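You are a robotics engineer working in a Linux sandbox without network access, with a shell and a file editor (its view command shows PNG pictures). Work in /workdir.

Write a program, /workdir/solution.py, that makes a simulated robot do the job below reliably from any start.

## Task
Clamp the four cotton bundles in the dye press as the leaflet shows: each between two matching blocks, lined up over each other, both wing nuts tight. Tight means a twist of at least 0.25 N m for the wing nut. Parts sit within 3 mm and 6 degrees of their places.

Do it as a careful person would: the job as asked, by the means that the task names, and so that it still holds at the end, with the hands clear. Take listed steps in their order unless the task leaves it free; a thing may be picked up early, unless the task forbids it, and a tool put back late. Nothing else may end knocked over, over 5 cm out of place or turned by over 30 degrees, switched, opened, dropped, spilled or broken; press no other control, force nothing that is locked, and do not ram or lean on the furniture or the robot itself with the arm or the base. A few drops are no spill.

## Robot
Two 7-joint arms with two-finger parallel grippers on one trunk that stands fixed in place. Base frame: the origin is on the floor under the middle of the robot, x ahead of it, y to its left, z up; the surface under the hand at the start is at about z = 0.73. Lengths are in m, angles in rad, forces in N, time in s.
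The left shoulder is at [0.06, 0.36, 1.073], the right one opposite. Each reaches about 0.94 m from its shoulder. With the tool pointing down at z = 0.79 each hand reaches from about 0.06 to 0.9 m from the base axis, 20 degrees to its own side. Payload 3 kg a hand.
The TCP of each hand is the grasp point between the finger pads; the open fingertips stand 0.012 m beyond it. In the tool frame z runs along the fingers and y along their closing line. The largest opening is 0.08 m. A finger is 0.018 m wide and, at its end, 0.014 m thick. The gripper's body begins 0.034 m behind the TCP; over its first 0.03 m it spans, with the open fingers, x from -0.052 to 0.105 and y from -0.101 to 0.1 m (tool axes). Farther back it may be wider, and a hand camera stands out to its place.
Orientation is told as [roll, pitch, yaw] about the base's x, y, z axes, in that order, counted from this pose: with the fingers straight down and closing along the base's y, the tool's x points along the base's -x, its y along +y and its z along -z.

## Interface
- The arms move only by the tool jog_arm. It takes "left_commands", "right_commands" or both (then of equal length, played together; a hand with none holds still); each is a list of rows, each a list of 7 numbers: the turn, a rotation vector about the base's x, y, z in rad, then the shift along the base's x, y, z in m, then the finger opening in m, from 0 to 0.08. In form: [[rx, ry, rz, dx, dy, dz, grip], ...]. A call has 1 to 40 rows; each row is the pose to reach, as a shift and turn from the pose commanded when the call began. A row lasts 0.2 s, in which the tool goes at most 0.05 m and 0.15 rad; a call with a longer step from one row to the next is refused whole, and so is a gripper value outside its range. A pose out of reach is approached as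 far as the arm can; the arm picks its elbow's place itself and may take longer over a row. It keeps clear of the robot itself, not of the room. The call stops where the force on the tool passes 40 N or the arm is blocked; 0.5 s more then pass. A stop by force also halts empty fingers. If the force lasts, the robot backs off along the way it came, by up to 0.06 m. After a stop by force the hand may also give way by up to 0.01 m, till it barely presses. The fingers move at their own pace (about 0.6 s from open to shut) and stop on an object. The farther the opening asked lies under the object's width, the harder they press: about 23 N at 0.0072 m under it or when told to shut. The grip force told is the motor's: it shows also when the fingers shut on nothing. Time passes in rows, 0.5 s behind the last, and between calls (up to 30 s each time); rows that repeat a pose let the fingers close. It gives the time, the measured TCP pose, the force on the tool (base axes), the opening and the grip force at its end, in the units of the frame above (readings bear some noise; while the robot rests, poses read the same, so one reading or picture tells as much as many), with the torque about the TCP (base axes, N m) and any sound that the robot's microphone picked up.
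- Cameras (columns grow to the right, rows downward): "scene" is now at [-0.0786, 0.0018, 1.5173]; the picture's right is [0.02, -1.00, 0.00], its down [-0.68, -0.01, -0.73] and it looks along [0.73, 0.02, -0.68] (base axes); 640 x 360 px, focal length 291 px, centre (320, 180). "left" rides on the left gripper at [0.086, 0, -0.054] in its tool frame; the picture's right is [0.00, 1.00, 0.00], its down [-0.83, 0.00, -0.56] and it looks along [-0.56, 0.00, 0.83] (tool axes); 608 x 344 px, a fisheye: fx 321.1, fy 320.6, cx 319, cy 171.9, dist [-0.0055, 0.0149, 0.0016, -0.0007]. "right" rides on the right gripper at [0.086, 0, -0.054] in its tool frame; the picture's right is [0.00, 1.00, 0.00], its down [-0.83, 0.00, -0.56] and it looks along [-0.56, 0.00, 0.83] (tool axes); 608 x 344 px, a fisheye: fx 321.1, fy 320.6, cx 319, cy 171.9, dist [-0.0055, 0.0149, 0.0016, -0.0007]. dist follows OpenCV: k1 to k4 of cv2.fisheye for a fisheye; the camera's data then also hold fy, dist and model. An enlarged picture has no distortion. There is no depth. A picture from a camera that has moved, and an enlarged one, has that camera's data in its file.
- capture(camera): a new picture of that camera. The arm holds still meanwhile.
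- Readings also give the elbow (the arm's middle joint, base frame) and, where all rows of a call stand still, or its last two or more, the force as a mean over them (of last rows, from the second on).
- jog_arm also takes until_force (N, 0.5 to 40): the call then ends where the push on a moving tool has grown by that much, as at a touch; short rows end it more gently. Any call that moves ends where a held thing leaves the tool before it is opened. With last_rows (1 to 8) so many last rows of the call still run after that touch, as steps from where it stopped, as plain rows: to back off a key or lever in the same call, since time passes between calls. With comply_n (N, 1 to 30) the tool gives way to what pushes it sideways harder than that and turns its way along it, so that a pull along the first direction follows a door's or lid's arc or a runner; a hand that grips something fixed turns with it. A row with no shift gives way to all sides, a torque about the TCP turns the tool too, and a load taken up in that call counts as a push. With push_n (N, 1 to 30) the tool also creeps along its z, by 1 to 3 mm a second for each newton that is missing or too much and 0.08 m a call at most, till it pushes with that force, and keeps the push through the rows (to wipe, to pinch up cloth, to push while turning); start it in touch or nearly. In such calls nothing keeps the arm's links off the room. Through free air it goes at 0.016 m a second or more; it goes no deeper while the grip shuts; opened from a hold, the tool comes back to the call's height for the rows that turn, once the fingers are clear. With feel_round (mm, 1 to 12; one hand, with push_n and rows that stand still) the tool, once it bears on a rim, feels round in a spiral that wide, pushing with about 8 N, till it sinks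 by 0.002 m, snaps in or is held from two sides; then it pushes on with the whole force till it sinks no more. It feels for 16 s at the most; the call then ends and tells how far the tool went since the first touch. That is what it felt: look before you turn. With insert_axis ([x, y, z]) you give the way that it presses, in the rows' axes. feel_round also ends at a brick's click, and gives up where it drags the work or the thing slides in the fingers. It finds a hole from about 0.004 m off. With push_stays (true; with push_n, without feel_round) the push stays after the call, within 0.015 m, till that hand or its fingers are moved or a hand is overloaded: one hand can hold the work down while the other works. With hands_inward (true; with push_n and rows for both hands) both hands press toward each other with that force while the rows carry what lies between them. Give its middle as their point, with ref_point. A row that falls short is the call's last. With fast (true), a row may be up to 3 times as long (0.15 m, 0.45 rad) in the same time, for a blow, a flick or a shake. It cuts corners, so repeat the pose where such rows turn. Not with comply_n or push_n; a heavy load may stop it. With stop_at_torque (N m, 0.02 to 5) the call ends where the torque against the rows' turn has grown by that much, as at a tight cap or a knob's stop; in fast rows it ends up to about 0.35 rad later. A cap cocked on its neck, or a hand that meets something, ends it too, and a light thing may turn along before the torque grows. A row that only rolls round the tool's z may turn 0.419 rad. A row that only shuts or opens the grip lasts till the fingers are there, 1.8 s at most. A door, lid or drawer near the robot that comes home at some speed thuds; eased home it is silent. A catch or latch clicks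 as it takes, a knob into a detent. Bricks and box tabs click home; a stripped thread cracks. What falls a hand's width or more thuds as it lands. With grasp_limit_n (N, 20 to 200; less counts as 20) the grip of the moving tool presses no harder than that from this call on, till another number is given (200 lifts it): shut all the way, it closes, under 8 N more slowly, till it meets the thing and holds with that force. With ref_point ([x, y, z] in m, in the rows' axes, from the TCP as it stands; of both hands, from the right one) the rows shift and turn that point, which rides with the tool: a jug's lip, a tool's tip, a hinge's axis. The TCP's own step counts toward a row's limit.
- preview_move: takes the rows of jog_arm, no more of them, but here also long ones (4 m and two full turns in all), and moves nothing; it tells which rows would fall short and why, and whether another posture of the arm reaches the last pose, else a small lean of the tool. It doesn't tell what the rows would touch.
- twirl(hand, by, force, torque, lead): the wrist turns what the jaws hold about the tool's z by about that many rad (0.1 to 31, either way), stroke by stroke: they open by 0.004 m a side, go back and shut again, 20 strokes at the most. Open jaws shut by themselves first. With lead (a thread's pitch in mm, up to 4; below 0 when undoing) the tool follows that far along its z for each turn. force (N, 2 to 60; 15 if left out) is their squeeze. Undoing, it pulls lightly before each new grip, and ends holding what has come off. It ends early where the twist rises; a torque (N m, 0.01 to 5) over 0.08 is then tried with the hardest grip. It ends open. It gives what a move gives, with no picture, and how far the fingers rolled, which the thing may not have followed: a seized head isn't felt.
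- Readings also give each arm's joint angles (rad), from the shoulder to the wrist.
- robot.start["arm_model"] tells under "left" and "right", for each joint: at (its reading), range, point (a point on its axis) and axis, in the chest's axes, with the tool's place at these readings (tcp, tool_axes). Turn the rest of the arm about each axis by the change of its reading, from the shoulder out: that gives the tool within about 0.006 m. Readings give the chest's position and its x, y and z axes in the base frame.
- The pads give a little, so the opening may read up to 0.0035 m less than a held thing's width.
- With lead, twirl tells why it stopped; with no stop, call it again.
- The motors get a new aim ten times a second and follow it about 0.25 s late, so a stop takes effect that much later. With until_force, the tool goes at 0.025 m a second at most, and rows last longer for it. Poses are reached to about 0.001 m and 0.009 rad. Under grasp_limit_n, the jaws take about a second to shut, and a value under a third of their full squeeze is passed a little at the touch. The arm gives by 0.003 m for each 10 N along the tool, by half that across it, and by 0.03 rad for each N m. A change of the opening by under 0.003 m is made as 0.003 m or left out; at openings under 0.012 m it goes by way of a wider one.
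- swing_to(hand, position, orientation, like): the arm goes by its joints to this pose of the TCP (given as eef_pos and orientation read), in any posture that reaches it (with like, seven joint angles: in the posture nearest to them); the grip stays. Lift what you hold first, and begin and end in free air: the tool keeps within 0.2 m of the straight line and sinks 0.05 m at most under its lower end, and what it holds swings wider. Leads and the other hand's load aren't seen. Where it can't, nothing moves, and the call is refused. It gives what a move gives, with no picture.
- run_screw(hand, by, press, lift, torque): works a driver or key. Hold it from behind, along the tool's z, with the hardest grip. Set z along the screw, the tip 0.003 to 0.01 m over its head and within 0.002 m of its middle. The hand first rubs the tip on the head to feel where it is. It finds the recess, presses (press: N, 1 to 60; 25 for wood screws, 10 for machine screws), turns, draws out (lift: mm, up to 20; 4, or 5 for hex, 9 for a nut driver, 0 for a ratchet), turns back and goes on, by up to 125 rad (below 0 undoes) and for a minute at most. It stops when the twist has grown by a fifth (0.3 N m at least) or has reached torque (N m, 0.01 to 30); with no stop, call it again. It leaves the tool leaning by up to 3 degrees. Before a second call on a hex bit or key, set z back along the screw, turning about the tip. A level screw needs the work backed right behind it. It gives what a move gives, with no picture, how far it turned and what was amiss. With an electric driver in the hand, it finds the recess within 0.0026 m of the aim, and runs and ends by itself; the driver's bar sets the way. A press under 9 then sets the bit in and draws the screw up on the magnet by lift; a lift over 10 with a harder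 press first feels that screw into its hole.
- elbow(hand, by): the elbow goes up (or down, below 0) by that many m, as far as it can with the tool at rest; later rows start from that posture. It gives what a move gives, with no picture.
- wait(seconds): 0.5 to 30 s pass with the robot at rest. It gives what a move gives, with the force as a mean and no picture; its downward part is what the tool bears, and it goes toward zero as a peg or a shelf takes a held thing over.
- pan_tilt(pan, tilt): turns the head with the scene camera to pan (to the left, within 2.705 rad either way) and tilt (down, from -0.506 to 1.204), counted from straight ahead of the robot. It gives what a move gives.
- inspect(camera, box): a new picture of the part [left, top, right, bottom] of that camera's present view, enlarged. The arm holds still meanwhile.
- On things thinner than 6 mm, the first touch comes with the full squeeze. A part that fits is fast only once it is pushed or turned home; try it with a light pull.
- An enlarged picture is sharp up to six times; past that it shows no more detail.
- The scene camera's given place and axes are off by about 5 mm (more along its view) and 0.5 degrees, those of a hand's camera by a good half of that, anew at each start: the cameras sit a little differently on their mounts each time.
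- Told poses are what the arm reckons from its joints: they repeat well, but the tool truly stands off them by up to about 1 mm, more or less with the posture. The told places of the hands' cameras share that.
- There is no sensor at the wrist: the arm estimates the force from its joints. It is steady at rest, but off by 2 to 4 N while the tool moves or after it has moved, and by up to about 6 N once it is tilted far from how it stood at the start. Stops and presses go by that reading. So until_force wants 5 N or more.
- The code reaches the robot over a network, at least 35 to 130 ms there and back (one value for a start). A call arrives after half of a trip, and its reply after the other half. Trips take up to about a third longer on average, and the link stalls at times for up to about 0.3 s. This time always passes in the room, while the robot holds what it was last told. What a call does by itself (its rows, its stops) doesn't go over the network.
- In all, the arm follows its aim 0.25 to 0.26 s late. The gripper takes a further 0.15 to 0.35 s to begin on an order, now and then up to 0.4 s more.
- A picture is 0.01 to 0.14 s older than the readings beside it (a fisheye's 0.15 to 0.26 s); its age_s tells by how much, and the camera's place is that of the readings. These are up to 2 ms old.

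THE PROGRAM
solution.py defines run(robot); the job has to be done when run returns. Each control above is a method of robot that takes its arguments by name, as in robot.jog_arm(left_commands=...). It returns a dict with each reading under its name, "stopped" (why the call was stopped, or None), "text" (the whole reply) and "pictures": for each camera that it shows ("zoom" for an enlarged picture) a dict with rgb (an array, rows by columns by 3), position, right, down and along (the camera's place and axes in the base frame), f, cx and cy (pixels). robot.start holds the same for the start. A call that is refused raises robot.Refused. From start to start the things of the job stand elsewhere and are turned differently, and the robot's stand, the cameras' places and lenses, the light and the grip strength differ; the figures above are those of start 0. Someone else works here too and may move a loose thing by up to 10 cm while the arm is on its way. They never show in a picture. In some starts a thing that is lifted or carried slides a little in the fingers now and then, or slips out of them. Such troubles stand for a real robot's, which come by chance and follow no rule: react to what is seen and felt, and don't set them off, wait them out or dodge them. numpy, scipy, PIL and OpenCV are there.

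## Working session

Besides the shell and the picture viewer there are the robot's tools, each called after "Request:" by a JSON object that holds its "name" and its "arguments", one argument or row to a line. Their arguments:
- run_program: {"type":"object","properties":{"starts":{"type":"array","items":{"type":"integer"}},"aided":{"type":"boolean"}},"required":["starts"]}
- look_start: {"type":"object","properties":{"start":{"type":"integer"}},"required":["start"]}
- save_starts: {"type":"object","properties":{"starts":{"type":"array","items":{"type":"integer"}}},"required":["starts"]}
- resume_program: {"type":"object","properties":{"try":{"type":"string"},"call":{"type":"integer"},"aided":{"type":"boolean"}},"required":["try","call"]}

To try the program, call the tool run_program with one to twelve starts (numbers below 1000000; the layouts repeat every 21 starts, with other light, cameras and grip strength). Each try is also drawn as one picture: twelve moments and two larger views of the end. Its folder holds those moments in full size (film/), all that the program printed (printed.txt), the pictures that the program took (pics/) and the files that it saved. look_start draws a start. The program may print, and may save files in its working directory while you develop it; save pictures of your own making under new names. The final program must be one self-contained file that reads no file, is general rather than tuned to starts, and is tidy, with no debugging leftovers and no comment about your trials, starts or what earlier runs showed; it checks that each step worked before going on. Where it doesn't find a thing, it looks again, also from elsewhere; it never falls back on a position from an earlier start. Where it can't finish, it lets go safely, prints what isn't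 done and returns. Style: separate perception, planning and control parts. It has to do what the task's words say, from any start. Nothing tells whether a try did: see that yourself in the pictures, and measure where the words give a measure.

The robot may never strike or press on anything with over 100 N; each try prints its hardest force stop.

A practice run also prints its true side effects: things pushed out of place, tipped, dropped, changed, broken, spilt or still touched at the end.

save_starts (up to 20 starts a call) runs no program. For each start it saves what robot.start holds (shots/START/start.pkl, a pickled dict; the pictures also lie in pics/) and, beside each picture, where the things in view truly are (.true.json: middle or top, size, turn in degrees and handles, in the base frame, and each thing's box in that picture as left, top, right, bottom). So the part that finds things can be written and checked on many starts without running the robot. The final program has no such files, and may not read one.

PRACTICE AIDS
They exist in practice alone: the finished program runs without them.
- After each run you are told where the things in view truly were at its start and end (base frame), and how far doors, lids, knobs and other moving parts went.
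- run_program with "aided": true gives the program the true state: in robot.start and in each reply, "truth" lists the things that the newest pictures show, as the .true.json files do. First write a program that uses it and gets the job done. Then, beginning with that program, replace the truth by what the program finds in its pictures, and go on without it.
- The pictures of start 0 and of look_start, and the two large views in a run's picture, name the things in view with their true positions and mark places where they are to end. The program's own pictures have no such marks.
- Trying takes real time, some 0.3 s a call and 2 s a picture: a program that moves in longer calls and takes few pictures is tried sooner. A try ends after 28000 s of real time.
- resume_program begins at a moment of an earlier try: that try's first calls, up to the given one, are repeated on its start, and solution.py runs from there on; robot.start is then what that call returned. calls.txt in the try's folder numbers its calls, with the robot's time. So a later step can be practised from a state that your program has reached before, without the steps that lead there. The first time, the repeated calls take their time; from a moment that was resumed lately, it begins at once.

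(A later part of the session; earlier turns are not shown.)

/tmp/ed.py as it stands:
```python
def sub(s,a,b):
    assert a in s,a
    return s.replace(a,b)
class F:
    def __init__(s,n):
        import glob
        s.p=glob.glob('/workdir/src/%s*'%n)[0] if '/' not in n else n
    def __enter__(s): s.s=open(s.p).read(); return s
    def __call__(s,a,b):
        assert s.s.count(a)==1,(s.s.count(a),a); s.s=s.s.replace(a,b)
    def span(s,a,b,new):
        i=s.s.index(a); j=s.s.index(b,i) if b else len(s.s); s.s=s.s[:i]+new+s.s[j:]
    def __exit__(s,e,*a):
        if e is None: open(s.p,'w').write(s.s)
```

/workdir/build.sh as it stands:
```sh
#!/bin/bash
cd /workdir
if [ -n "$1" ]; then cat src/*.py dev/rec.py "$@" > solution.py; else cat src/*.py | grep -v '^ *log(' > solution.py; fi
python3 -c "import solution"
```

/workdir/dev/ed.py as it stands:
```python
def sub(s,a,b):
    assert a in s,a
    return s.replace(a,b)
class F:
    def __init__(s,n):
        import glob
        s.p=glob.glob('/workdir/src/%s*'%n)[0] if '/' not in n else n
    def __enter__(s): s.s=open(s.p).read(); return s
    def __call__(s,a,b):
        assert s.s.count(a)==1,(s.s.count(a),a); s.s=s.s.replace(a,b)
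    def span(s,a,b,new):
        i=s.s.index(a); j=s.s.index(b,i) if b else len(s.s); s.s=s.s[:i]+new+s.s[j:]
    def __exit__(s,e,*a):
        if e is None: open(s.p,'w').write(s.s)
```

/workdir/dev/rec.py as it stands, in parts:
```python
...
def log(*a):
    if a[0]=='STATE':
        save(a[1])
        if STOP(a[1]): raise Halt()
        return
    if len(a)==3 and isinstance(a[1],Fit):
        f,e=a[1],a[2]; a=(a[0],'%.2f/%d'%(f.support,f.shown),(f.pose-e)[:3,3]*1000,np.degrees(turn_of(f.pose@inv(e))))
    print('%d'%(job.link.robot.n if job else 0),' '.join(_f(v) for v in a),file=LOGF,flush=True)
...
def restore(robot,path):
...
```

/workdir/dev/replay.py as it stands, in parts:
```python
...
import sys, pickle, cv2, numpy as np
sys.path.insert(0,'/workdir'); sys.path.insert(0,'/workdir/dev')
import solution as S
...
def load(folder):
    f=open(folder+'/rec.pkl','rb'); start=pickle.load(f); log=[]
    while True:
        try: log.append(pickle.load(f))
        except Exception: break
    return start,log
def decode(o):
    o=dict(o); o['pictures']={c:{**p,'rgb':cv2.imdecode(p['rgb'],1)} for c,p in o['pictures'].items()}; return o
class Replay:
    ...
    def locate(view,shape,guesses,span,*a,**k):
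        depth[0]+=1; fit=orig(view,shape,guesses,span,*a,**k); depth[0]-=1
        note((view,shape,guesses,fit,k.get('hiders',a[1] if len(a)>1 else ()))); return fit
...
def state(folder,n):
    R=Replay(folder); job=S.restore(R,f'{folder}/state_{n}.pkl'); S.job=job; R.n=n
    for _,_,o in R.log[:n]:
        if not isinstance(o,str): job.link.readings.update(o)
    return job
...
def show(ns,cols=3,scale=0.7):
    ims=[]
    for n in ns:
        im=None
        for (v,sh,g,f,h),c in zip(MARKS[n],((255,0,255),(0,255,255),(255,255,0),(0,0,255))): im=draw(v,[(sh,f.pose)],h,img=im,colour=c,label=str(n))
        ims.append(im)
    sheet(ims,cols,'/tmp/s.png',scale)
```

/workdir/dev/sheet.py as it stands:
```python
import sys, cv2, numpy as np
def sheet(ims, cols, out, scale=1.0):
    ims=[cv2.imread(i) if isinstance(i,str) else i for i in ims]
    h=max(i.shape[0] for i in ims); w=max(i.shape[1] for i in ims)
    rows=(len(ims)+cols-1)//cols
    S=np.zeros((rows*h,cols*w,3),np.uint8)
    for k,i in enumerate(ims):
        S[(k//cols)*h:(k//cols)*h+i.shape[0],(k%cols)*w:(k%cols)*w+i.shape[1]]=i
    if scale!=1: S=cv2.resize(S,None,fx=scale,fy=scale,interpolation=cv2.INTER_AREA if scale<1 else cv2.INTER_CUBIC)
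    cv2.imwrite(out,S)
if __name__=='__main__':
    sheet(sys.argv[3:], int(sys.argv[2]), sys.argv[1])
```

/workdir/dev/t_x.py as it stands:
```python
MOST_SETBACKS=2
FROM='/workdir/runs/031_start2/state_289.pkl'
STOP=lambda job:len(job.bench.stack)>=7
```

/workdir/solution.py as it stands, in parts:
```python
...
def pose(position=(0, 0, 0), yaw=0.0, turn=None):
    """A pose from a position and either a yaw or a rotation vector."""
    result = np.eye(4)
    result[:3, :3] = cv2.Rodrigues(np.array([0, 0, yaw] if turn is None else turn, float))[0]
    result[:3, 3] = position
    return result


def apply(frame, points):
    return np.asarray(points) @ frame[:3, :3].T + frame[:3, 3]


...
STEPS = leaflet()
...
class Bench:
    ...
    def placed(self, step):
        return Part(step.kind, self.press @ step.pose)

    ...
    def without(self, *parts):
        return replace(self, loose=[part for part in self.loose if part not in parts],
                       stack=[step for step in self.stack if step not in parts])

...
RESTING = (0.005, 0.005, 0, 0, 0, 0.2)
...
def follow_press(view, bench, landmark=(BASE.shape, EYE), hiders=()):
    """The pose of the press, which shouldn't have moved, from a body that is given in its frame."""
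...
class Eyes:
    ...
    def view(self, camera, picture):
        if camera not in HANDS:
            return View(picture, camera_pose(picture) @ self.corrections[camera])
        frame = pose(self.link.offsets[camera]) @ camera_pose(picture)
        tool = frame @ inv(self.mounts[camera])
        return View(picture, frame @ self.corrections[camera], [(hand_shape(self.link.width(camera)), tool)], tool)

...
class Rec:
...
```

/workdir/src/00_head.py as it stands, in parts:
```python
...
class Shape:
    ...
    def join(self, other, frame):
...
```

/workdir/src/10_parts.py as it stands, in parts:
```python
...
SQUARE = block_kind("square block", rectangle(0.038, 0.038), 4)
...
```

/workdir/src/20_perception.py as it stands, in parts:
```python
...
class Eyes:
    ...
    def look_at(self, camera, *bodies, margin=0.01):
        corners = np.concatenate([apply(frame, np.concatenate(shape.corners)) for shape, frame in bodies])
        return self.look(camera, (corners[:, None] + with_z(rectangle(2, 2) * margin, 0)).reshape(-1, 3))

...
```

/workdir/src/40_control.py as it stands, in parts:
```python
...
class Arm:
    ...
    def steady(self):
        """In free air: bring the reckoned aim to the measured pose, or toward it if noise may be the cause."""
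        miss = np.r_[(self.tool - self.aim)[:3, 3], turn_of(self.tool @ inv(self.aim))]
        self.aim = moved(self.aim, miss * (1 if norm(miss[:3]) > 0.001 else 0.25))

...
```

Request:
{"name": "run_program", "arguments": {
  "starts": [3,4,5,6]
}}

```text
start 3: the program ran to its end; ended at 1341 s after 897 calls; force stops 0; side effects: none; picture: runs/036_start3/film.png
truly, at the start (base frame, m): press base middle [0.777, -0.035, 0.817], turned -90.0 degrees; middle board middle [0.837, 0.265, 0.745], turned -90.0 degrees; clamp bar middle [0.836, -0.335, 0.746], turned -90.0 degrees; triangle block middle [0.651, 0.214, 0.746], turned -90.0 degrees; triangle block middle [0.74, 0.134, 0.746], turned -120.0 degrees; cotton bundle middle [0.641, -0.275, 0.748], turned -96.0 degrees; hexagon block middle [0.737, 0.37, 0.746], turned -65.0 degrees; hexagon block middle [0.647, 0.292, 0.746], turned -95.0 degrees; cotton bundle middle [0.641, -0.375, 0.748], turned -92.0 degrees; round block middle [0.737, 0.214, 0.746], turned -40.0 degrees; round block middle [0.647, 0.136, 0.746], turned -70.0 degrees; cotton bundle middle [0.736, -0.275, 0.748], turned -88.0 degrees; square block middle [0.647, 0.37, 0.746], turned -15.0 degrees; square block middle [0.737, 0.292, 0.746], turned -45.0 degrees; cotton bundle middle [0.736, -0.375, 0.748], turned -84.0 degrees; thick washer middle [0.687, -0.13, 0.743], turned 24.0 degrees
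truly, at the end (base frame, m): press base middle [0.713, -0.03, 0.817], turned -89.0 degrees; middle board middle [0.714, -0.03, 0.813], turned -89.0 degrees; clamp bar middle [0.713, -0.03, 0.868], turned -89.0 degrees; triangle block middle [0.716, 0.012, 0.767], turned -89.0 degrees; triangle block middle [0.716, 0.012, 0.8], turned -89.0 degrees; cotton bundle middle [0.714, -0.071, 0.784], turned -89.0 degrees; hexagon block middle [0.714, -0.072, 0.8], turned -89.0 degrees; hexagon block middle [0.714, -0.071, 0.767], turned -88.0 degrees; cotton bundle middle [0.714, -0.072, 0.838], turned -89.0 degrees; round block middle [0.711, 0.01, 0.855], turned -38.0 degrees; round block middle [0.713, 0.012, 0.822], turned -68.0 degrees; cotton bundle middle [0.712, 0.011, 0.784], turned -89.0 degrees; square block middle [0.715, -0.072, 0.822], turned 1.0 degrees; square block middle [0.714, -0.076, 0.854], turned -89.0 degrees; cotton bundle middle [0.712, 0.011, 0.838], turned -89.0 degrees; thick washer middle [0.715, -0.138, 0.879], turned 8.0 degrees
UNDONE [] 18
cpu 74

start 4: the program ran to its end; ended at 1643 s after 1032 calls; force stops 0; side effects: none; picture: runs/036_start4/film.png
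truly, at the start (base frame, m): press base middle [0.83, -0.04, 0.817], turned -90.0 degrees; middle board middle [0.888, 0.26, 0.745], turned -90.0 degrees; clamp bar middle [0.891, -0.34, 0.746], turned -90.0 degrees; triangle block middle [0.702, 0.209, 0.746], turned -90.0 degrees; triangle block middle [0.792, 0.129, 0.746], turned -120.0 degrees; cotton bundle middle [0.696, -0.281, 0.748], turned -96.0 degrees; hexagon block middle [0.788, 0.365, 0.746], turned -65.0 degrees; hexagon block middle [0.698, 0.287, 0.746], turned -95.0 degrees; cotton bundle middle [0.696, -0.381, 0.748], turned -92.0 degrees; round block middle [0.788, 0.209, 0.746], turned -40.0 degrees; round block middle [0.699, 0.131, 0.746], turned -70.0 degrees; cotton bundle middle [0.791, -0.28, 0.748], turned -88.0 degrees; square block middle [0.698, 0.365, 0.746], turned -15.0 degrees; square block middle [0.788, 0.287, 0.746], turned -45.0 degrees; cotton bundle middle [0.791, -0.38, 0.748], turned -84.0 degrees; thick washer middle [0.698, 0.011, 0.743], turned 71.0 degrees
truly, at the end (base frame, m): press base middle [0.714, -0.03, 0.817], turned -89.0 degrees; middle board middle [0.714, -0.031, 0.813], turned -88.0 degrees; clamp bar middle [0.714, -0.031, 0.868], turned -89.0 degrees; triangle block middle [0.717, 0.012, 0.767], turned -88.0 degrees; triangle block middle [0.712, 0.007, 0.8], turned 151.0 degrees; cotton bundle middle [0.716, -0.071, 0.784], turned -89.0 degrees; hexagon block middle [0.716, -0.072, 0.8], turned -89.0 degrees; hexagon block middle [0.716, -0.072, 0.767], turned -88.0 degrees; cotton bundle middle [0.712, 0.011, 0.838], turned -89.0 degrees; round block middle [0.714, 0.011, 0.822], turned -38.0 degrees; round block middle [0.712, 0.011,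 0.855], turned -69.0 degrees; cotton bundle middle [0.713, 0.01, 0.784], turned -88.0 degrees; square block middle [0.716, -0.073, 0.854], turned 1.0 degrees; square block middle [0.716, -0.072, 0.822], turned 1.0 degrees; cotton bundle middle [0.715, -0.072, 0.838], turned -89.0 degrees; thick washer middle [0.711, 0.077, 0.88], turned 72.0 degrees
Looking again: the wing nut isn't where it was expected
Looking again: the triangle block isn't where it was expected
UNDONE [] 18
cpu 110

start 5: the program ran to its end; ended at 1173 s after 791 calls; force stops 0; side effects: none; picture: runs/036_start5/film.png
truly, at the start (base frame, m): press base middle [0.673, -0.042, 0.817], turned -90.0 degrees; middle board middle [0.732, 0.258, 0.745], turned -90.0 degrees; clamp bar middle [0.734, -0.342, 0.746], turned -90.0 degrees; triangle block middle [0.546, 0.207, 0.746], turned -90.0 degrees; triangle block middle [0.636, 0.127, 0.746], turned -120.0 degrees; cotton bundle middle [0.539, -0.282, 0.748], turned -96.0 degrees; hexagon block middle [0.632, 0.363, 0.746], turned -65.0 degrees; hexagon block middle [0.542, 0.285, 0.746], turned -95.0 degrees; cotton bundle middle [0.539, -0.382, 0.748], turned -92.0 degrees; round block middle [0.632, 0.207, 0.746], turned -40.0 degrees; round block middle [0.542, 0.129, 0.746], turned -70.0 degrees; cotton bundle middle [0.634, -0.282, 0.748], turned -88.0 degrees; square block middle [0.542, 0.363, 0.746], turned -15.0 degrees; square block middle [0.632, 0.285, 0.746], turned -45.0 degrees; cotton bundle middle [0.634, -0.382, 0.748], turned -84.0 degrees; thick washer middle [0.534, -0.031, 0.743], turned 19.0 degrees
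truly, at the end (base frame, m): press base middle [0.672, -0.042, 0.817], turned -90.0 degrees; middle board middle [0.672, -0.042, 0.813], turned -90.0 degrees; clamp bar middle [0.671, -0.042, 0.869], turned -90.0 degrees; triangle block middle [0.676, 0.0, 0.767], turned -89.0 degrees; triangle block middle [0.671, 0.004, 0.8], turned 30.0 degrees; cotton bundle middle [0.672, -0.083, 0.784], turned -90.0 degrees; hexagon block middle [0.673, -0.084, 0.8], turned -90.0 degrees; hexagon block middle [0.672, -0.084, 0.767], turned -89.0 degrees; cotton bundle middle [0.665, -0.078, 0.838], turned -90.0 degrees; round block middle [0.672, 0.0, 0.855], turned -40.0 degrees; round block middle [0.672, 0.001, 0.822], turned -70.0 degrees; cotton bundle middle [0.672, -0.001, 0.784], turned -90.0 degrees; square block middle [0.671, -0.083, 0.822], turned 0.0 degrees; square block middle [0.662, -0.076, 0.855], turned -91.0 degrees; cotton bundle middle [0.672, 0.0, 0.838], turned -90.0 degrees; thick washer middle [0.671, 0.066, 0.879], turned 27.0 degrees
Looking again: the wing nut isn't where it was expected
Looking again: swing_to was refused: it found no way there; nothing moved
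UNDONE [] 18
cpu 47

start 6: the program ran to its end; ended at 1715 s after 1060 calls; force stops 0; side effects: none; picture: runs/036_start6/film.png
truly, at the start (base frame, m): press base middle [0.872, -0.006, 0.817], turned -90.0 degrees; middle board middle [0.934, 0.294, 0.745], turned -90.0 degrees; clamp bar middle [0.929, -0.306, 0.746], turned -90.0 degrees; triangle block middle [0.747, 0.244, 0.746], turned -90.0 degrees; triangle block middle [0.836, 0.163, 0.746], turned -120.0 degrees; cotton bundle middle [0.735, -0.245, 0.748], turned -96.0 degrees; hexagon block middle [0.835, 0.399, 0.746], turned -65.0 degrees; hexagon block middle [0.744, 0.322, 0.746], turned -95.0 degrees; cotton bundle middle [0.734, -0.345, 0.748], turned -92.0 degrees; round block middle [0.833, 0.243, 0.746], turned -40.0 degrees; round block middle [0.743, 0.166, 0.746], turned -70.0 degrees; cotton bundle middle [0.83, -0.246, 0.748], turned -88.0 degrees; square block middle [0.745, 0.4, 0.746], turned -15.0 degrees; square block middle [0.834, 0.321, 0.746], turned -45.0 degrees; cotton bundle middle [0.829, -0.346, 0.748], turned -84.0 degrees; thick washer middle [0.781, -0.061, 0.743], turned -144.0 degrees
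truly, at the end (base frame, m): press base middle [0.715, -0.031, 0.817], turned -93.0 degrees; middle board middle [0.715, -0.032, 0.813], turned -93.0 degrees; clamp bar middle [0.714, -0.032, 0.868], turned -93.0 degrees; triangle block middle [0.721, 0.01, 0.767], turned -93.0 degrees; triangle block middle [0.716, 0.014, 0.8], turned 26.0 degrees; cotton bundle middle [0.717, 0.01, 0.784], turned -94.0 degrees; hexagon block middle [0.713, -0.073, 0.8], turned -93.0 degrees; hexagon block middle [0.712, -0.073, 0.767], turned -93.0 degrees; cotton bundle middle [0.713, -0.072, 0.784], turned -93.0 degrees; round block middle [0.716, 0.01, 0.855], turned -44.0 degrees; round block middle [0.717, 0.01, 0.822], turned -59.0 degrees; cotton bundle middle [0.712, -0.073, 0.838], turned -94.0 degrees; square block middle [0.713, -0.077, 0.854], turned -3.0 degrees; square block middle [0.713, -0.073, 0.821], turned -93.0 degrees; cotton bundle middle [0.717, 0.009, 0.838], turned -94.0 degrees; thick washer middle [0.709, -0.139, 0.879], turned -146.0 degrees
Looking again: stopped in row 4 (left hand): the held thing left the tool; the commanded pose is now the measured one
UNDONE [] 18
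cpu 134
```

```bash
cd /workdir
cat > dev/tq.py <<'E'
import sys
for folder in sys.argv[1:]:
    L=[l.split() for l in open(folder+'/log.txt')]
    i0=min(i for i,l in enumerate(L) if l[1]=='twist')-3; out=''
    for l in L[i0:]:
        if l[1]=='nut' and l[2] not in('set','turned'): out+='\n %s z=%s'%(l[0],l[5][:-1])
        elif l[1]=='twist': out+=' %d'%(float(l[3])*100) if float(l[2])<1 else ' H'
        elif l[1]=='withstood': out+='(%d)'%(float(l[2])*100)
        elif l[1] in('TROUBLE','stop','cloth'): out+='\n'+' '.join(l)[:120]
    print(folder,out)
E
python3 dev/tq.py runs/036_start3 runs/036_start5 runs/036_start4; ls runs/036_start5 | grep state | sort -t_ -k2 -n | tail -3; grep -B3 "TROUBLE" runs/036_start5/log.txt | cut -c1-130
```

```text
runs/036_start3 
 559 z=6.0 H(-3) H(0) H(1) H(-5)
 582 z=3.4 H(0) H(5)
 594 z=2.1
 601 z=8.0 H(-5) H(-11) H(-6) H(-4)
 624 z=5.9 H(-8) H(1) H(-6) H(-5)
 646 z=3.7 H(-3) H(6) H(-13)
 663 z=1.7
 671 z=1.4 8 -8 5 6 -5 -4(-3)
 689 z=2.1 -16 -12 -11 -2 0 0 -7 -14 -8 -23 0 3 -7 -7 -5 -8 -2 -1 -5 -8 -7(-17)
 722 z=1.4 0 1 6 1 -2 6 -3 6 8 8 3 1 2 8(3)
 749 z=1.6 -16 -3 -3 2 -4 1 -14 -4 -13 -2 1 -12 -20 -28 -27 -14 -19 -10 -13 -12 -11(4)
 782 z=0.9 -12 -9 -9 -11 2 -11 -9(11)
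 801 z=0.9 7 -6 9 8 0 14 2 4 5 12 22 24 5 11 2 -7 13 19 19 8 8(19)
 834 z=0.6 26 64(57)
 848 z=0.5 22 14 13 21 18 16 16 44 46 51(43)
 870 z=0.6 22 86(92)
 884 z=0.0 14 45 55(49)
897 cloth [55.5 47.6 54.6 47.4]
runs/036_start5 
 500 z=6.0 H(-3) H(-5) H(2) H(0)
 523 z=3.2 H(-4) H(3)
 536 z=1.9
 543 z=8.3 H(3) H(0) H(-5) H(-4)
 566 z=6.5 H(-4) H(6) H(-4) H(-3)
 589 z=4.3 H(-4) H(-7) H(-4) H(-6)
 611 z=1.3
 619 z=0.8 -7 -16 -9 -7 -12 -3(4)
 637 z=2.1 -1 -4 -3 10 -1 -1 -13 -8 1 -5 4 -1 -4 1 -1 -9 0 4 6 1 4(-1)
 670 z=0.5 3 8 25 18 15 19(30)
 688 z=1.5 -14 -1 -2 10 1 6 6 13 -2 9 12 10 6 16 12 7 16 14 6 14 13(22)
 721 z=0.7 23 46 77(77)
 736 z=1.2 17 24 15 32 28 33 24 23 31 46 25 36 42 41 49(42)
 763 z=0.5 25 125(122)
 777 z=0.6 20 32 31 49(54)
791 cloth [48.6 51.0 51.9 53.3]
runs/036_start4 
 676 z=6.0 H(-6) H(2) H(-7) H(12)
 699 z=3.3 H(8) H(-21)
 711 z=1.9
 718 z=8.2 H(1) H(-6) H(-1) H(-2)
 741 z=5.8 H(-3) H(0) H(-3) H(3)
 763 z=3.4 H(1) H(14)
 775 z=1.9
 783 z=2.0 10 0 13 -13 -8 -12 -14 10 -17 2(-2)
 805 z=2.3 3 7 13 4 3 16 7 11 7 8 4 -7 3 4 -3 10 14 15 4 8 5(5)
 838 z=1.7 -3 -13 -2 -1 7 -20 1 -4 -11 2 -11 -5 -8 3 -6 -2 -2 -7 0 0 0(8)
 871 z=1.7 8 16 7 2 -9 17 -2 21 5 3 0 -2 7 -1 0 10 11 20 7 7 4(-2)
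 904 z=1.2 -13 -7 -6 5 -7 -15 2 -5 5 -3 -10 -6 1 -6 9 1 38 11 24(26)
 935 z=1.3 5 11 3 0 -3 6 11 13 19 4 20 15 16 4 22 23 30 24 33 28 22(14)
 968 z=0.7 10 65(74)
 982 z=0.6 16 33 41 43 32 42 45 41 57(68)
 1003 z=0.8 16 85(93)
 1017 z=0.4 18 31 30 32 52(53)
1032 cloth [52.0 52.4 52.9 53.5]
state_459.pkl
state_470.pkl
state_496.pkl
40 ACTION MOVE wing nut right g7 (0.530 -0.129 0.747 y22 t89)->(0.534 -0.148 0.747 y0 t90)
43 seen 0.21/160 [-7.7 10.8 0.0] [-11.2 1.6 3.5]
43 seen 0.23/160 [-7.9 11.5 -0.6] [-11.6 3.4 3.6]
43 TROUBLE the wing nut isn't where it was expected 
--
453 held 0.99/145 [0.1 -0.1 0.0] [-0.3 -0.6 -0.1]
459 seen 0.98/154 [0.4 3.0 0.0] [0.0 0.0 49.2]
459 ACTION MOUNT 17 wing nut right g0 (0.519 -0.173 0.739 y79 t0)->(0.674 -0.150 0.883 y90 t0)
462 TROUBLE swing_to was refused: it found no way there; nothing moved 
```

```bash
cd /workdir && cat > /tmp/v.py <<'E'
import sys; sys.path.insert(0,'/workdir/dev')
from replay import *
ims=[]
for st in (3,4,5,6):
    start,log=load('/workdir/runs/036_start%d'%st)
    n=max(i for i,(nm,kw,o) in enumerate(log) if kw.get('camera')=='scene')
    im=np.ascontiguousarray(decode(log[n][2])['pictures']['zoom']['rgb'][:,:,::-1]); cv2.putText(im,str(st),(4,26),0,0.9,(0,255,255),2); ims.append(im)
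sheet(ims,2,'/tmp/s.png',1.2)
E
python3 /tmp/v.py
```

```text
(no output)
```

View /tmp/s.png

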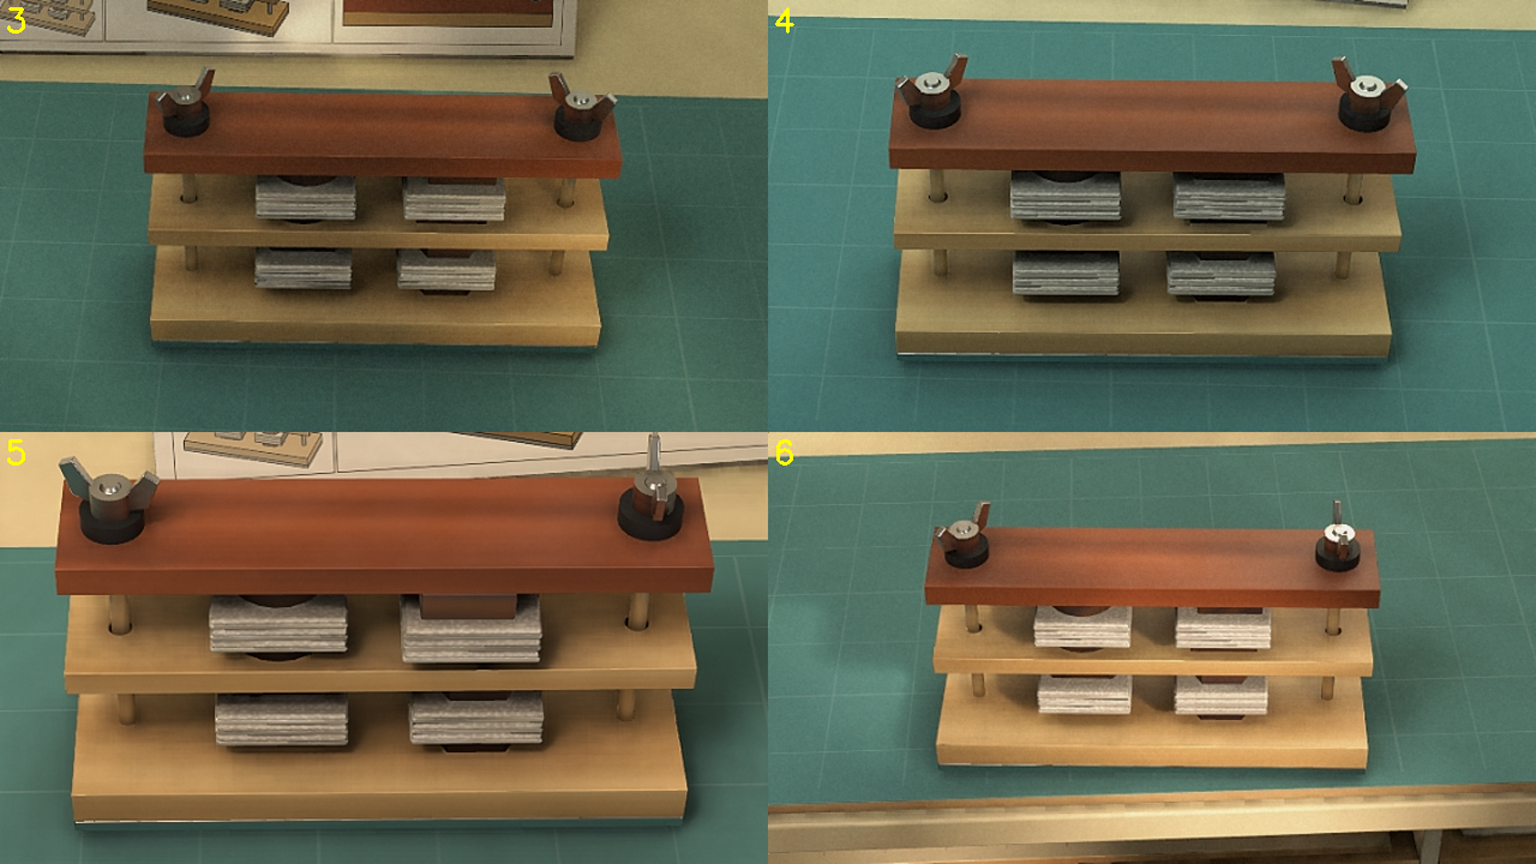

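```bash
cd /workdir && cat > /tmp/v.py <<'E'
import sys; sys.path.insert(0,'/workdir/dev')
from replay import *
from solution import *
S.log=lambda *a:None
folder='/workdir/runs/036_start5'
job=state(folder,496); R=job.link.robot; b=job.bench
pr=[int(l.split()[0]) for l in open(folder+'/log.txt') if l.split()[1:2]==['press'] and int(l.split()[0])>460 and int(l.split()[2].split('/')[1])>150]
for n in pr:
    for _,_,o in R.log[:n]:
        if not isinstance(o,str): job.link.readings.update(o)
    name,kw,o=R.log[n-1]; view=job.eyes.view(kw['camera'],decode(o)['pictures']['zoom'])
    b.press=follow_press(view,b); step=STEPS[10]
    p=b.placed(step); f=locate(view,p.kind.shape,[p.pose],0.012,RESTING,[b.without(step).press_body])
    print(n,kw['camera'],'%.2f'%f.support,(f.pose-p.pose)[:2,3]*1000)
E
python3 /tmp/v.py; python3 - <<'E'
import json
print(json.load(open('/workdir/shots/0/pics/000_scene.true.json'))['things'][3])
E
ls runs/036_start3 | grep state | sort -t_ -k2 -n | tail -3; ls runs/036_start6 | grep state | sort -t_ -k2 -n | tail -1
cat > dev/t_watch.py <<'E'
MOST_SETBACKS=2
_last={}
_og=Rec.__getattr__
def _ga(s,name):
    f=_og(s,name)
    def g(**kw):
        r=f(**kw); th=r.get('truth') or []
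        base=[t for t in th if t['name']=='press base']
        if base:
            P=inv(pose(base[0]['centre'],np.radians(base[0]['yaw'])))
            for t in th[1:]:
                c=apply(P,np.array(t['centre']))*1000
                if abs(c[0])>125 or abs(c[1])>45: continue
                k=t['name'][:3]+('+' if c[0]>10 else '-')+('hi' if c[2]>{'squ':20,'rou':20,'cot':0}.get(t['name'][:3],-35) else 'lo')
                if k not in _last or np.abs(c-_last[k]).max()>0.75: log('TRUE',k,c,t['yaw']); _last[k]=c
        return r
    return g
Rec.__getattr__=_ga
E
echo "FROM='/workdir/runs/036_start5/state_496.pkl'" > dev/t_x.py; ./build.sh dev/t_watch.py dev/t_x.py
```

```text
467 right 1.00 [1.5081 1.157 ]
482 right 0.00 [  1.5 -12. ]
499 right 0.72 [-12.4865  -9.6447]
542 left 1.00 [ 1.206  -0.5389]
618 left 1.00 [ 1.5172 -0.3231]
636 right 1.00 [1.5513 0.9044]
669 left 1.00 [1.7327 0.248 ]
687 right 1.00 [-5.5406  6.0231]
720 left 0.91 [  5.934 -10.782]
735 right 1.00 [-5.7644  6.1146]
762 left 0.97 [  5.9936 -10.6493]
776 right 1.00 [-5.8241  5.9447]
{'name': 'triangle block', 'centre': [0.654, 0.267, 0.746], 'size': [0.046, 0.04, 0.014], 'yaw': -91.0, 'tilt': 0, 'foot_top_z': [0.739, 0.753], 'box': [244, 191, 257, 202]}
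state_497.pkl
state_525.pkl
state_555.pkl
state_711.pkl
```

Request:
{"name": "resume_program", "arguments": {
  "try": "036_start5",
  "call": 496,
  "aided": true
}}

```text
start 5: the program ran to its end; ended at 1271 s after 338 calls; force stops 0; side effects: none; picture: runs/037_start5/film.png
truly, at the start (base frame, m): press base middle [0.673, -0.042, 0.817], turned -90.0 degrees; middle board middle [0.732, 0.258, 0.745], turned -90.0 degrees; clamp bar middle [0.734, -0.342, 0.746], turned -90.0 degrees; triangle block middle [0.546, 0.207, 0.746], turned -90.0 degrees; triangle block middle [0.636, 0.127, 0.746], turned -120.0 degrees; cotton bundle middle [0.539, -0.282, 0.748], turned -96.0 degrees; hexagon block middle [0.632, 0.363, 0.746], turned -65.0 degrees; hexagon block middle [0.542, 0.285, 0.746], turned -95.0 degrees; cotton bundle middle [0.539, -0.382, 0.748], turned -92.0 degrees; round block middle [0.632, 0.207, 0.746], turned -40.0 degrees; round block middle [0.542, 0.129, 0.746], turned -70.0 degrees; cotton bundle middle [0.634, -0.282, 0.748], turned -88.0 degrees; square block middle [0.542, 0.363, 0.746], turned -15.0 degrees; square block middle [0.632, 0.285, 0.746], turned -45.0 degrees; cotton bundle middle [0.634, -0.382, 0.748], turned -84.0 degrees; thick washer middle [0.534, -0.031, 0.743], turned 19.0 degrees
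truly, at the end (base frame, m): press base middle [0.671, -0.042, 0.817], turned -90.0 degrees; middle board middle [0.671, -0.042, 0.813], turned -89.0 degrees; clamp bar middle [0.672, -0.043, 0.868], turned -90.0 degrees; triangle block middle [0.675, 0.0, 0.767], turned -89.0 degrees; triangle block middle [0.67, 0.004, 0.8], turned 31.0 degrees; cotton bundle middle [0.671, -0.083, 0.784], turned -90.0 degrees; hexagon block middle [0.671, -0.083, 0.8], turned -90.0 degrees; hexagon block middle [0.671, -0.083, 0.767], turned -89.0 degrees; cotton bundle middle [0.672, -0.083, 0.838], turned -90.0 degrees; round block middle [0.671, 0.0, 0.855], turned -40.0 degrees; round block middle [0.671, 0.001, 0.822], turned -69.0 degrees; cotton bundle middle [0.671, -0.001, 0.784], turned -90.0 degrees; square block middle [0.672, -0.083, 0.821], turned 0.0 degrees; square block middle [0.671, -0.084, 0.854], turned -90.0 degrees; cotton bundle middle [0.671, 0.0, 0.838], turned -89.0 degrees; thick washer middle [0.671, 0.066, 0.88], turned 27.0 degrees
Looking again: the press isn't where it was
UNDONE [] 18
cpu 15
```

```bash
cd /workdir && grep "TRUE" runs/037_start5/log.txt | tail -n +16 | cut -c1-60 | awk '{printf "%s %s %s %s %s| ", $1,$3,$4,$5,$6}' | cut -c1-1500; echo; grep -B4 -A3 TROUBLE runs/037_start5/log.txt | grep -v TRUE| cut -c1-100; cat > dev/ty.py <<'E'
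import sys
for folder in sys.argv[1:]:
    L=[l.split() for l in open(folder+'/log.txt')]
    V=[]
    for l in L:
        if l[1]=='nut' and l[2] not in('set','turned'): V.append([int(l[0]),float(l[5][:-1]),float(l[8][:-1]),0,0,False])
        elif l[1]=='twist': V[-1][3]+=float(l[2]); V[-1][5]=float(l[2])<1
        elif l[1]=='withstood': V[-1][4]=float(l[2])
    V=[v for v in V if v[5]]
    for k in (0,1):
        W=V[k::2]; print(folder[-10:],'LR'[k],' | '.join('z%.1f cmd%d lag%d tw%.2f'%(a[1],a[3]*57.3,((b[2]-a[2]+a[3]*57.3)+60)%180-60,a[4]) for a,b in zip(W,W[1:])))
E
python3 dev/ty.py runs/036_start3 runs/036_start4 runs/036_start5 runs/036_start6
```

```text
18 hex+lo [42.0 1.0 -50.0]| 27 hex+hi [42.0 0.0 -17.0]| 27 hex+lo [42.0 0.0 -50.0]| 27 rou-hi [-41.0 0.0 37.0]| 28 squ+hi [42.0 0.0 37.0]| 28 cot-hi [-41.0 1.0 21.0]| 29 tri-lo [-41.0 4.0 -50.0]| 33 cot+lo [42.0 1.0 -33.0]| 33 cot+hi [42.0 1.0 21.0]| 33 rou-lo [-42.0 0.0 5.0]| 33 cot-lo [-41.0 0.0 -33.0]| 33 squ+lo [42.0 1.0 5.0]| 33 cot-hi [-41.0 0.0 21.0]| 39 cot+lo [42.0 0.0 -33.0]| 40 cla-hi [1.0 -0.0 52.0]| 40 cot+lo [42.0 1.3 -33.0]| 40 cot+hi [41.0 1.3 21.0]| 40 rou-hi [-41.0 -0.3 38.0]| 40 thi-hi [-107.0 -1.1 63.0]| 44 mid-hi [0.0 1.0 -4.0]| 44 cla-hi [1.0 1.0 52.0]| 44 tri-lo [-41.9 4.7 -50.0]| 44 tri-hi [-46.0 -0.2 -17.0]| 44 cot+lo [41.0 1.3 -33.0]| 44 hex+hi [41.0 1.3 -17.0]| 44 hex+lo [41.0 1.3 -50.0]| 44 rou-hi [-42.0 0.7 38.0]| 44 rou-lo [-43.0 0.8 5.0]| 44 squ+lo [41.0 2.3 5.0]| 44 squ+hi [41.0 0.3 37.0]| 44 cot-hi [-42.0 0.7 21.0]| 44 thi-hi [-108.0 0.9 63.0]| 45 mid-hi [0.0 0.0 -4.0]| 45 cla-hi [1.0 -0.0 52.0]| 45 tri-hi [-46.0 -1.2 -17.0]| 45 cot+lo [41.0 0.3 -33.0]| 45 hex+hi [41.0 0.3 -17.0]| 45 hex+lo [41.0 0.3 -50.0]| 45 cot+hi [41.0 0.3 21.0]| 45 rou-lo [-43.0 -0.2 5.0]| 45 squ+lo [41.0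 1.3 5.0]| 45 squ+hi [41.0 -0.7 37.0]| 50 hex+lo [41.0 -0.7 -50.0]| 50 rou-hi [-42.0 -0.3 38.0]| 50 squ+lo [41.0 0.3 5.0]| 56 mid-hi [0.0 0.0 -5.0]| 56 cla-hi [1.0 -0.0 51.0]| 56 cot+lo [41.0 0.3 -34.0]| 56 hex+hi [41.0 0.3 -18.0]| 56 hex+lo [41.0 0.3 -50.0]| 56 cot+hi [41.0 0.3 20.0]| 56 rou-hi [-42.0 0.7 37.0]| 56 rou-lo [-43.0 0.8 4.0]| 56 cot-lo [-41.0 0.7 -34.0]| 56

64 twist 3.14 -0.05 [-0.6 2.5 0.0]
65 withstood 0.01
67 nut 0.95/146 [-0.4 0.0 -0.5] [-0.5 -0.4 44.7]
73 press 0.56/281 [-0.5 0.8 0.2] [-0.0 -0.0 0.0]
73 TROUBLE the press isn't where it was 
78 whole press 0.78/1381 [-1.0 0.9 -0.0] [0.0 0.0 0.3]
79 press 0.97/234 [-0.8 -0.1 -0.2] [-0.0 -0.0 0.1]
79 top 0.96/296 [0.7 -0.9 0.0] [0.3 -0.0 0.0]
036_start3 L z1.4 cmd51 lag0 tw-0.03 | z1.4 cmd120 lag3 tw0.03 | z0.9 cmd56 lag3 tw0.11 | z0.6 cmd16 lag12 tw0.58
036_start3 R z2.1 cmd180 lag1 tw-0.17 | z1.6 cmd180 lag0 tw0.04 | z0.9 cmd180 lag5 tw0.19 | z0.5 cmd80 lag9 tw0.43
036_start4 L z2.0 cmd85 lag0 tw-0.02 | z1.7 cmd180 lag0 tw0.08 | z1.2 cmd152 lag6 tw0.26 | z0.7 cmd16 lag13 tw0.74
036_start4 R z2.3 cmd180 lag1 tw0.05 | z1.7 cmd180 lag1 tw-0.02 | z1.3 cmd180 lag11 tw0.14 | z0.6 cmd72 lag11 tw0.68
036_start5 L z0.8 cmd51 lag0 tw0.04 | z0.5 cmd51 lag5 tw0.30 | z0.7 cmd24 lag13 tw0.77
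036_start5 R z2.1 cmd180 lag0 tw-0.01 | z1.5 cmd180 lag2 tw0.22 | z1.2 cmd128 lag11 tw0.42
036_start6 L z0.3 cmd51 lag0 tw-0.03 | z1.0 cmd51 lag0 tw0.02 | z0.8 cmd51 lag0 tw-0.05 | z0.8 cmd85 lag14 tw0.64
036_start6 R z2.6 cmd180 lag0 tw-0.17 | z1.9 cmd180 lag0 tw0.06 | z1.4 cmd180 lag0 tw-0.02 | z0.8 cmd111 lag14 tw0.57
```

```bash
cd /workdir && cat > dev/calls.py <<'E'
import sys; sys.path.insert(0,'/workdir/dev')
from replay import *
folder,a,b=sys.argv[1],int(sys.argv[2]),int(sys.argv[3])
start,log=load(folder)
for n in range(a,b+1):
    name,kw,o=log[n-1]
    if name!='jog_arm': continue
    h='left' if 'left_commands' in kw else 'right'; r=np.array(kw[h+'_commands'])
    print(n,h[0],'t%.0f'%o['time_s'],'rz%5.2f'%r[-1,2],'p',' '.join('%.1f'%(v*1000) for v in o[h+'_eef_pos']),'w%.1f'%(o[h+'_grip_width']*1000),'F',' '.join('%.0f'%v for v in o[h+'_contact_force']),'M%.2f'%o[h+'_ft_torque'][2])
E
python3 dev/calls.py runs/036_start5 671 685; echo; python3 dev/calls.py runs/037_start5 25 66; grep -v TRUE runs/037_start5/log.txt | awk '$1<70' | grep "nut\|press" | cut -c1-80
```

```text
671 l t1006 rz-0.82 p 671.1 65.8 928.5 w50.0 F 1 2 0 M0.10
672 l t1007 rz 0.00 p 670.9 65.5 898.1 w50.0 F 0 2 1 M0.05
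673 l t1008 rz 0.00 p 671.0 65.7 898.1 w50.0 F 0 2 1 M0.05
674 l t1010 rz 0.00 p 671.2 65.8 898.1 w15.0 F 1 2 2 M0.05
675 l t1011 rz-0.15 p 671.2 65.9 898.1 w15.0 F 1 2 2 M0.17
676 l t1012 rz-0.15 p 671.3 65.8 898.1 w15.0 F 1 2 1 M0.22
677 l t1014 rz-0.15 p 671.3 65.8 898.1 w15.0 F 1 3 2 M0.39
678 l t1015 rz-0.15 p 671.4 65.8 898.1 w15.1 F 1 2 2 M0.32
679 l t1016 rz-0.15 p 671.7 66.0 898.1 w15.1 F 0 3 2 M0.29
680 l t1017 rz-0.15 p 671.7 66.0 898.1 w15.2 F 4 1 0 M0.33
681 l t1018 rz 0.00 p 670.5 65.7 898.1 w50.2 F 0 2 0 M0.03
682 l t1019 rz 0.00 p 670.5 65.7 938.7 w50.2 F 0 2 1 M0.07
683 l t1023 rz 1.86 p 399.1 560.5 978.6 w50.2 F 1 3 0 M0.25
685 r t1028 rz 0.03 p 672.2 -148.7 943.1 w50.0 F -1 1 0 M-0.01

25 r t780 rz-0.00 p 674.3 -152.1 904.4 w50.0 F 0 2 0 M-0.14
26 r t782 rz 3.14 p 674.2 -152.1 904.4 w50.0 F -0 0 1 M0.10
27 r t784 rz 0.00 p 674.3 -152.0 904.4 w15.0 F 0 1 0 M0.08
28 r t786 rz-3.14 p 672.9 -147.9 903.6 w15.0 F -5 7 1 M-0.09
29 r t788 rz 0.00 p 672.9 -147.8 903.7 w50.0 F -1 1 1 M-0.10
30 r t789 rz-0.00 p 674.7 -153.1 903.2 w50.0 F -1 2 1 M0.01
31 r t792 rz 3.14 p 674.8 -152.9 903.4 w50.0 F -1 2 -1 M-0.02
32 r t793 rz 0.00 p 674.8 -152.9 903.7 w15.0 F 0 1 -1 M0.05
33 r t796 rz-3.14 p 672.5 -147.1 903.2 w15.0 F -4 10 0 M0.11
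34 r t797 rz 0.00 p 672.5 -147.0 903.2 w50.0 F 0 0 0 M0.08
37 r t800 rz 0.00 p 675.0 -154.2 902.2 w50.0 F 0 1 1 M0.04
38 r t802 rz 3.15 p 675.4 -154.0 902.4 w50.0 F -1 0 -1 M-0.14
39 r t804 rz 0.00 p 675.3 -153.9 902.4 w15.1 F -0 0 -1 M-0.11
40 r t806 rz-3.14 p 674.7 -149.6 901.8 w15.0 F -0 7 0 M0.01
41 r t808 rz 0.00 p 674.7 -149.5 901.7 w50.0 F -1 0 0 M-0.01
42 r t809 rz 0.00 p 674.5 -152.9 901.9 w50.0 F -0 0 0 M0.01
43 r t812 rz 3.15 p 674.2 -153.0 901.8 w50.0 F -1 0 -1 M-0.03
44 r t813 rz 0.00 p 674.9 -152.7 901.8 w15.0 F 2 1 -0 M-0.05
45 r t816 rz-3.14 p 674.0 -154.0 901.1 w15.0 F -0 -2 -0 M-0.13
46 r t817 rz 0.00 p 674.2 -152.8 902.0 w50.0 F 0 1 -1 M-0.02
47 r t818 rz-0.00 p 674.1 -150.9 900.7 w50.0 F 0 1 0 M-0.02
48 r t821 rz 3.14 p 673.6 -151.4 901.0 w50.0 F 1 0 1 M-0.15
49 r t822 rz 0.00 p 673.2 -151.5 901.0 w15.0 F -1 -0 1 M-0.11
50 r t825 rz-3.14 p 674.1 -155.7 900.3 w15.0 F -4 -8 2 M0.01
51 r t826 rz 0.00 p 674.1 -155.7 900.3 w50.0 F -2 1 1 M-0.03
54 r t829 rz-0.00 p 673.7 -147.6 902.0 w50.0 F -1 1 0 M-0.08
55 r t832 rz 3.13 p 673.7 -148.7 901.7 w50.0 F 0 1 -0 M-0.13
56 r t833 rz 0.00 p 672.0 -148.7 901.4 w15.0 F -5 0 -0 M-0.15
57 r t838 rz-3.14 p 675.8 -155.9 900.4 w15.0 F -1 -14 8 M0.11
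58 r t839 rz-0.00 p 674.7 -153.8 900.4 w15.1 F 1 -8 -0 M-0.06
59 r t841 rz 0.00 p 674.7 -153.8 900.4 w50.1 F 1 1 -0 M-0.06
60 r t842 rz 0.00 p 673.1 -147.3 901.8 w50.1 F 1 -0 0 M-0.04
61 r t845 rz 3.13 p 672.9 -147.3 902.2 w50.1 F 0 1 1 M-0.09
62 r t846 rz 0.00 p 672.6 -147.6 902.2 w14.7 F -2 -0 1 M-0.04
63 r t852 rz-3.14 p 673.6 -150.7 901.3 w14.7 F -4 -6 7 M-0.10
64 r t852 rz 0.00 p 673.6 -150.7 901.3 w14.7 F -1 -5 -0 M-0.11
65 r t854 rz 0.00 p 673.6 -150.7 901.3 w49.7 F -1 1 -1 M-0.12
5 whole press 0.79/1381 [-0.2 -0.1 -0.2] [0.0 -0.0 -0.1]
6 press 0.96/234 [-0.4 -0.0 -0.2] [0.0 -0.0 -0.0]
12 press 0.96/280 [0.3 -0.3 0.2] [0.0 -0.0 0.0]
13 nut 0.99/161 [0.0 -0.0 6.2] [-0.1 -0.0 27.3]
36 nut 1.00/145 [-0.3 -0.0 3.7] [-0.2 -0.1 45.0]
53 nut 0.94/137 [-1.7 -0.9 3.3] [1.6 0.4 44.0]
67 nut 0.95/146 [-0.4 0.0 -0.5] [-0.5 -0.4 44.7]
```

```bash
cd /workdir && PYTHONPATH=dev python3 - <<'E'
from ed import F
with F('50') as f:
    f('''        arm.idle_torques.append(arm.torque)
        arm.steady()
''','''        arm.idle_torques.append(arm.torque)
''')
    f('''        arm.idle_torques.append(arm.torque)
        arm.seize''','''        arm.steady()
        arm.idle_torques.append(arm.torque)
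        arm.seize''')
with F('/workdir/dev/t_watch.py') as f:
    f("if k not in _last or np.abs(c-_last[k]).max()>0.75: log('TRUE',k,c,t['yaw']); _last[k]=c","if np.abs(c-_last.setdefault(k,c)).max()>1.6: log('TRUE',k,c,t['yaw'],t['tilt']); _last[k]=c")
E
cat > dev/t_x.py <<'E'
def main(robot):
    global job
    f=open('/workdir/runs/036_start5/rec.pkl','rb'); pickle.load(f); calls=[pickle.load(f)[:2] for _ in range(720)]
    job=restore(robot,'/workdir/runs/036_start5/state_496.pkl')
    def show(tag):
        th=robot.truth
        log(tag,[(t['name'][:3],[round(v*1000) for v in t['centre']],t['tilt']) for t in th if t['centre'][2]>0.83 and t['centre'][1]<-0.03])
    job.eyes.look_at('scene',job.bench.press_body); show('start')
    for n in range(671,683):
        getattr(robot,calls[n-1][0])(**calls[n-1][1]); show('c%d'%n)
    for k in range(6):
        robot.wait(seconds=10); job.eyes.look_at('scene',job.bench.press_body); show('wait')
E
./build.sh dev/t_watch.py dev/t_x.py
```

```text
(no output)
```

Request:
{"name": "resume_program", "arguments": {
  "try": "036_start5",
  "call": 670,
  "aided": true
}}

```text
start 5: the program ran to its end; ended at 1095 s after 25 calls; force stops 0; side effects: none; picture: runs/038_start5/film.png
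truly, at the start (base frame, m): press base middle [0.673, -0.042, 0.817], turned -90.0 degrees; middle board middle [0.732, 0.258, 0.745], turned -90.0 degrees; clamp bar middle [0.734, -0.342, 0.746], turned -90.0 degrees; triangle block middle [0.546, 0.207, 0.746], turned -90.0 degrees; triangle block middle [0.636, 0.127, 0.746], turned -120.0 degrees; cotton bundle middle [0.539, -0.282, 0.748], turned -96.0 degrees; hexagon block middle [0.632, 0.363, 0.746], turned -65.0 degrees; hexagon block middle [0.542, 0.285, 0.746], turned -95.0 degrees; cotton bundle middle [0.539, -0.382, 0.748], turned -92.0 degrees; round block middle [0.632, 0.207, 0.746], turned -40.0 degrees; round block middle [0.542, 0.129, 0.746], turned -70.0 degrees; cotton bundle middle [0.634, -0.282, 0.748], turned -88.0 degrees; square block middle [0.542, 0.363, 0.746], turned -15.0 degrees; square block middle [0.632, 0.285, 0.746], turned -45.0 degrees; cotton bundle middle [0.634, -0.382, 0.748], turned -84.0 degrees; thick washer middle [0.534, -0.031, 0.743], turned 19.0 degrees
truly, at the end (base frame, m): press base middle [0.672, -0.042, 0.817], turned -90.0 degrees; middle board middle [0.672, -0.042, 0.813], turned -90.0 degrees; clamp bar middle [0.672, -0.042, 0.869], turned -90.0 degrees; triangle block middle [0.677, 0.0, 0.767], turned -89.0 degrees; triangle block middle [0.671, 0.004, 0.8], turned 31.0 degrees; cotton bundle middle [0.673, -0.083, 0.784], turned -90.0 degrees; hexagon block middle [0.673, -0.084, 0.8], turned -90.0 degrees; hexagon block middle [0.673, -0.083, 0.767], turned -89.0 degrees; cotton bundle middle [0.672, -0.082, 0.839], turned -90.0 degrees; round block middle [0.672, 0.0, 0.855], turned -40.0 degrees; round block middle [0.672, 0.001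, 0.822], turned -69.0 degrees; cotton bundle middle [0.673, -0.001, 0.784], turned -90.0 degrees; square block middle [0.673, -0.083, 0.822], turned 0.0 degrees; square block middle [0.672, -0.082, 0.855], turned -90.0 degrees; cotton bundle middle [0.672, 0.0, 0.838], turned -90.0 degrees; thick washer middle [0.673, 0.066, 0.879], turned 27.0 degrees
cpu 1
```

```bash
cd /workdir && cut -c1-130 runs/038_start5/log.txt
```

```text
1 start [('cla', [672, -42, 869], 0), ('cot', [673, -83, 838], 0), ('squ', [672, -83, 855], 0)]
2 c671 [('cla', [672, -42, 869], 0), ('cot', [673, -83, 838], 0), ('squ', [672, -83, 855], 0)]
3 c672 [('cla', [672, -42, 869], 1), ('cot', [673, -83, 838], 0), ('squ', [672, -83, 855], 0)]
4 c673 [('cla', [672, -42, 869], 1), ('cot', [673, -83, 838], 0), ('squ', [672, -83, 855], 0)]
5 c674 [('cla', [672, -42, 868], 1), ('cot', [673, -83, 838], 0), ('squ', [672, -83, 855], 0)]
6 c675 [('cla', [672, -42, 868], 1), ('cot', [673, -83, 838], 0), ('squ', [672, -83, 855], 0)]
7 c676 [('cla', [672, -42, 868], 1), ('cot', [673, -83, 838], 0), ('squ', [672, -83, 855], 0)]
8 c677 [('cla', [672, -42, 868], 1), ('cot', [673, -83, 838], 0), ('squ', [672, -83, 855], 0)]
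9 c678 [('cla', [672, -42, 868], 1), ('cot', [673, -83, 838], 0), ('squ', [672, -83, 855], 0)]
10 c679 [('cla', [672, -42, 868], 1), ('cot', [673, -83, 838], 0), ('squ', [672, -83, 855], 0)]
11 c680 [('cla', [672, -42, 868], 1), ('cot', [673, -83, 838], 0), ('squ', [672, -83, 855], 0)]
12 c681 [('cla', [672, -42, 869], 0), ('cot', [672, -83, 838], 0), ('squ', [672, -83, 855], 0)]
13 c682 [('cla', [672, -42, 869], 0), ('cot', [672, -82, 839], 0), ('squ', [672, -82, 855], 0)]
15 wait [('cla', [672, -42, 869], 0), ('cot', [672, -82, 839], 0), ('squ', [672, -82, 855], 0)]
17 wait [('cla', [672, -42, 869], 0), ('cot', [672, -82, 839], 0), ('squ', [672, -82, 855], 0)]
19 wait [('cla', [672, -42, 869], 0), ('cot', [672, -82, 839], 0), ('squ', [672, -82, 855], 0)]
21 wait [('cla', [672, -42, 869], 0), ('cot', [672, -82, 839], 0), ('squ', [672, -82, 855], 0)]
23 wait [('cla', [672, -42, 869], 0), ('cot', [672, -82, 839], 0), ('squ', [672, -82, 855], 0)]
25 wait [('cla', [672, -42, 869], 0), ('cot', [672, -82, 839], 0), ('squ', [672, -82, 855], 0)]
```

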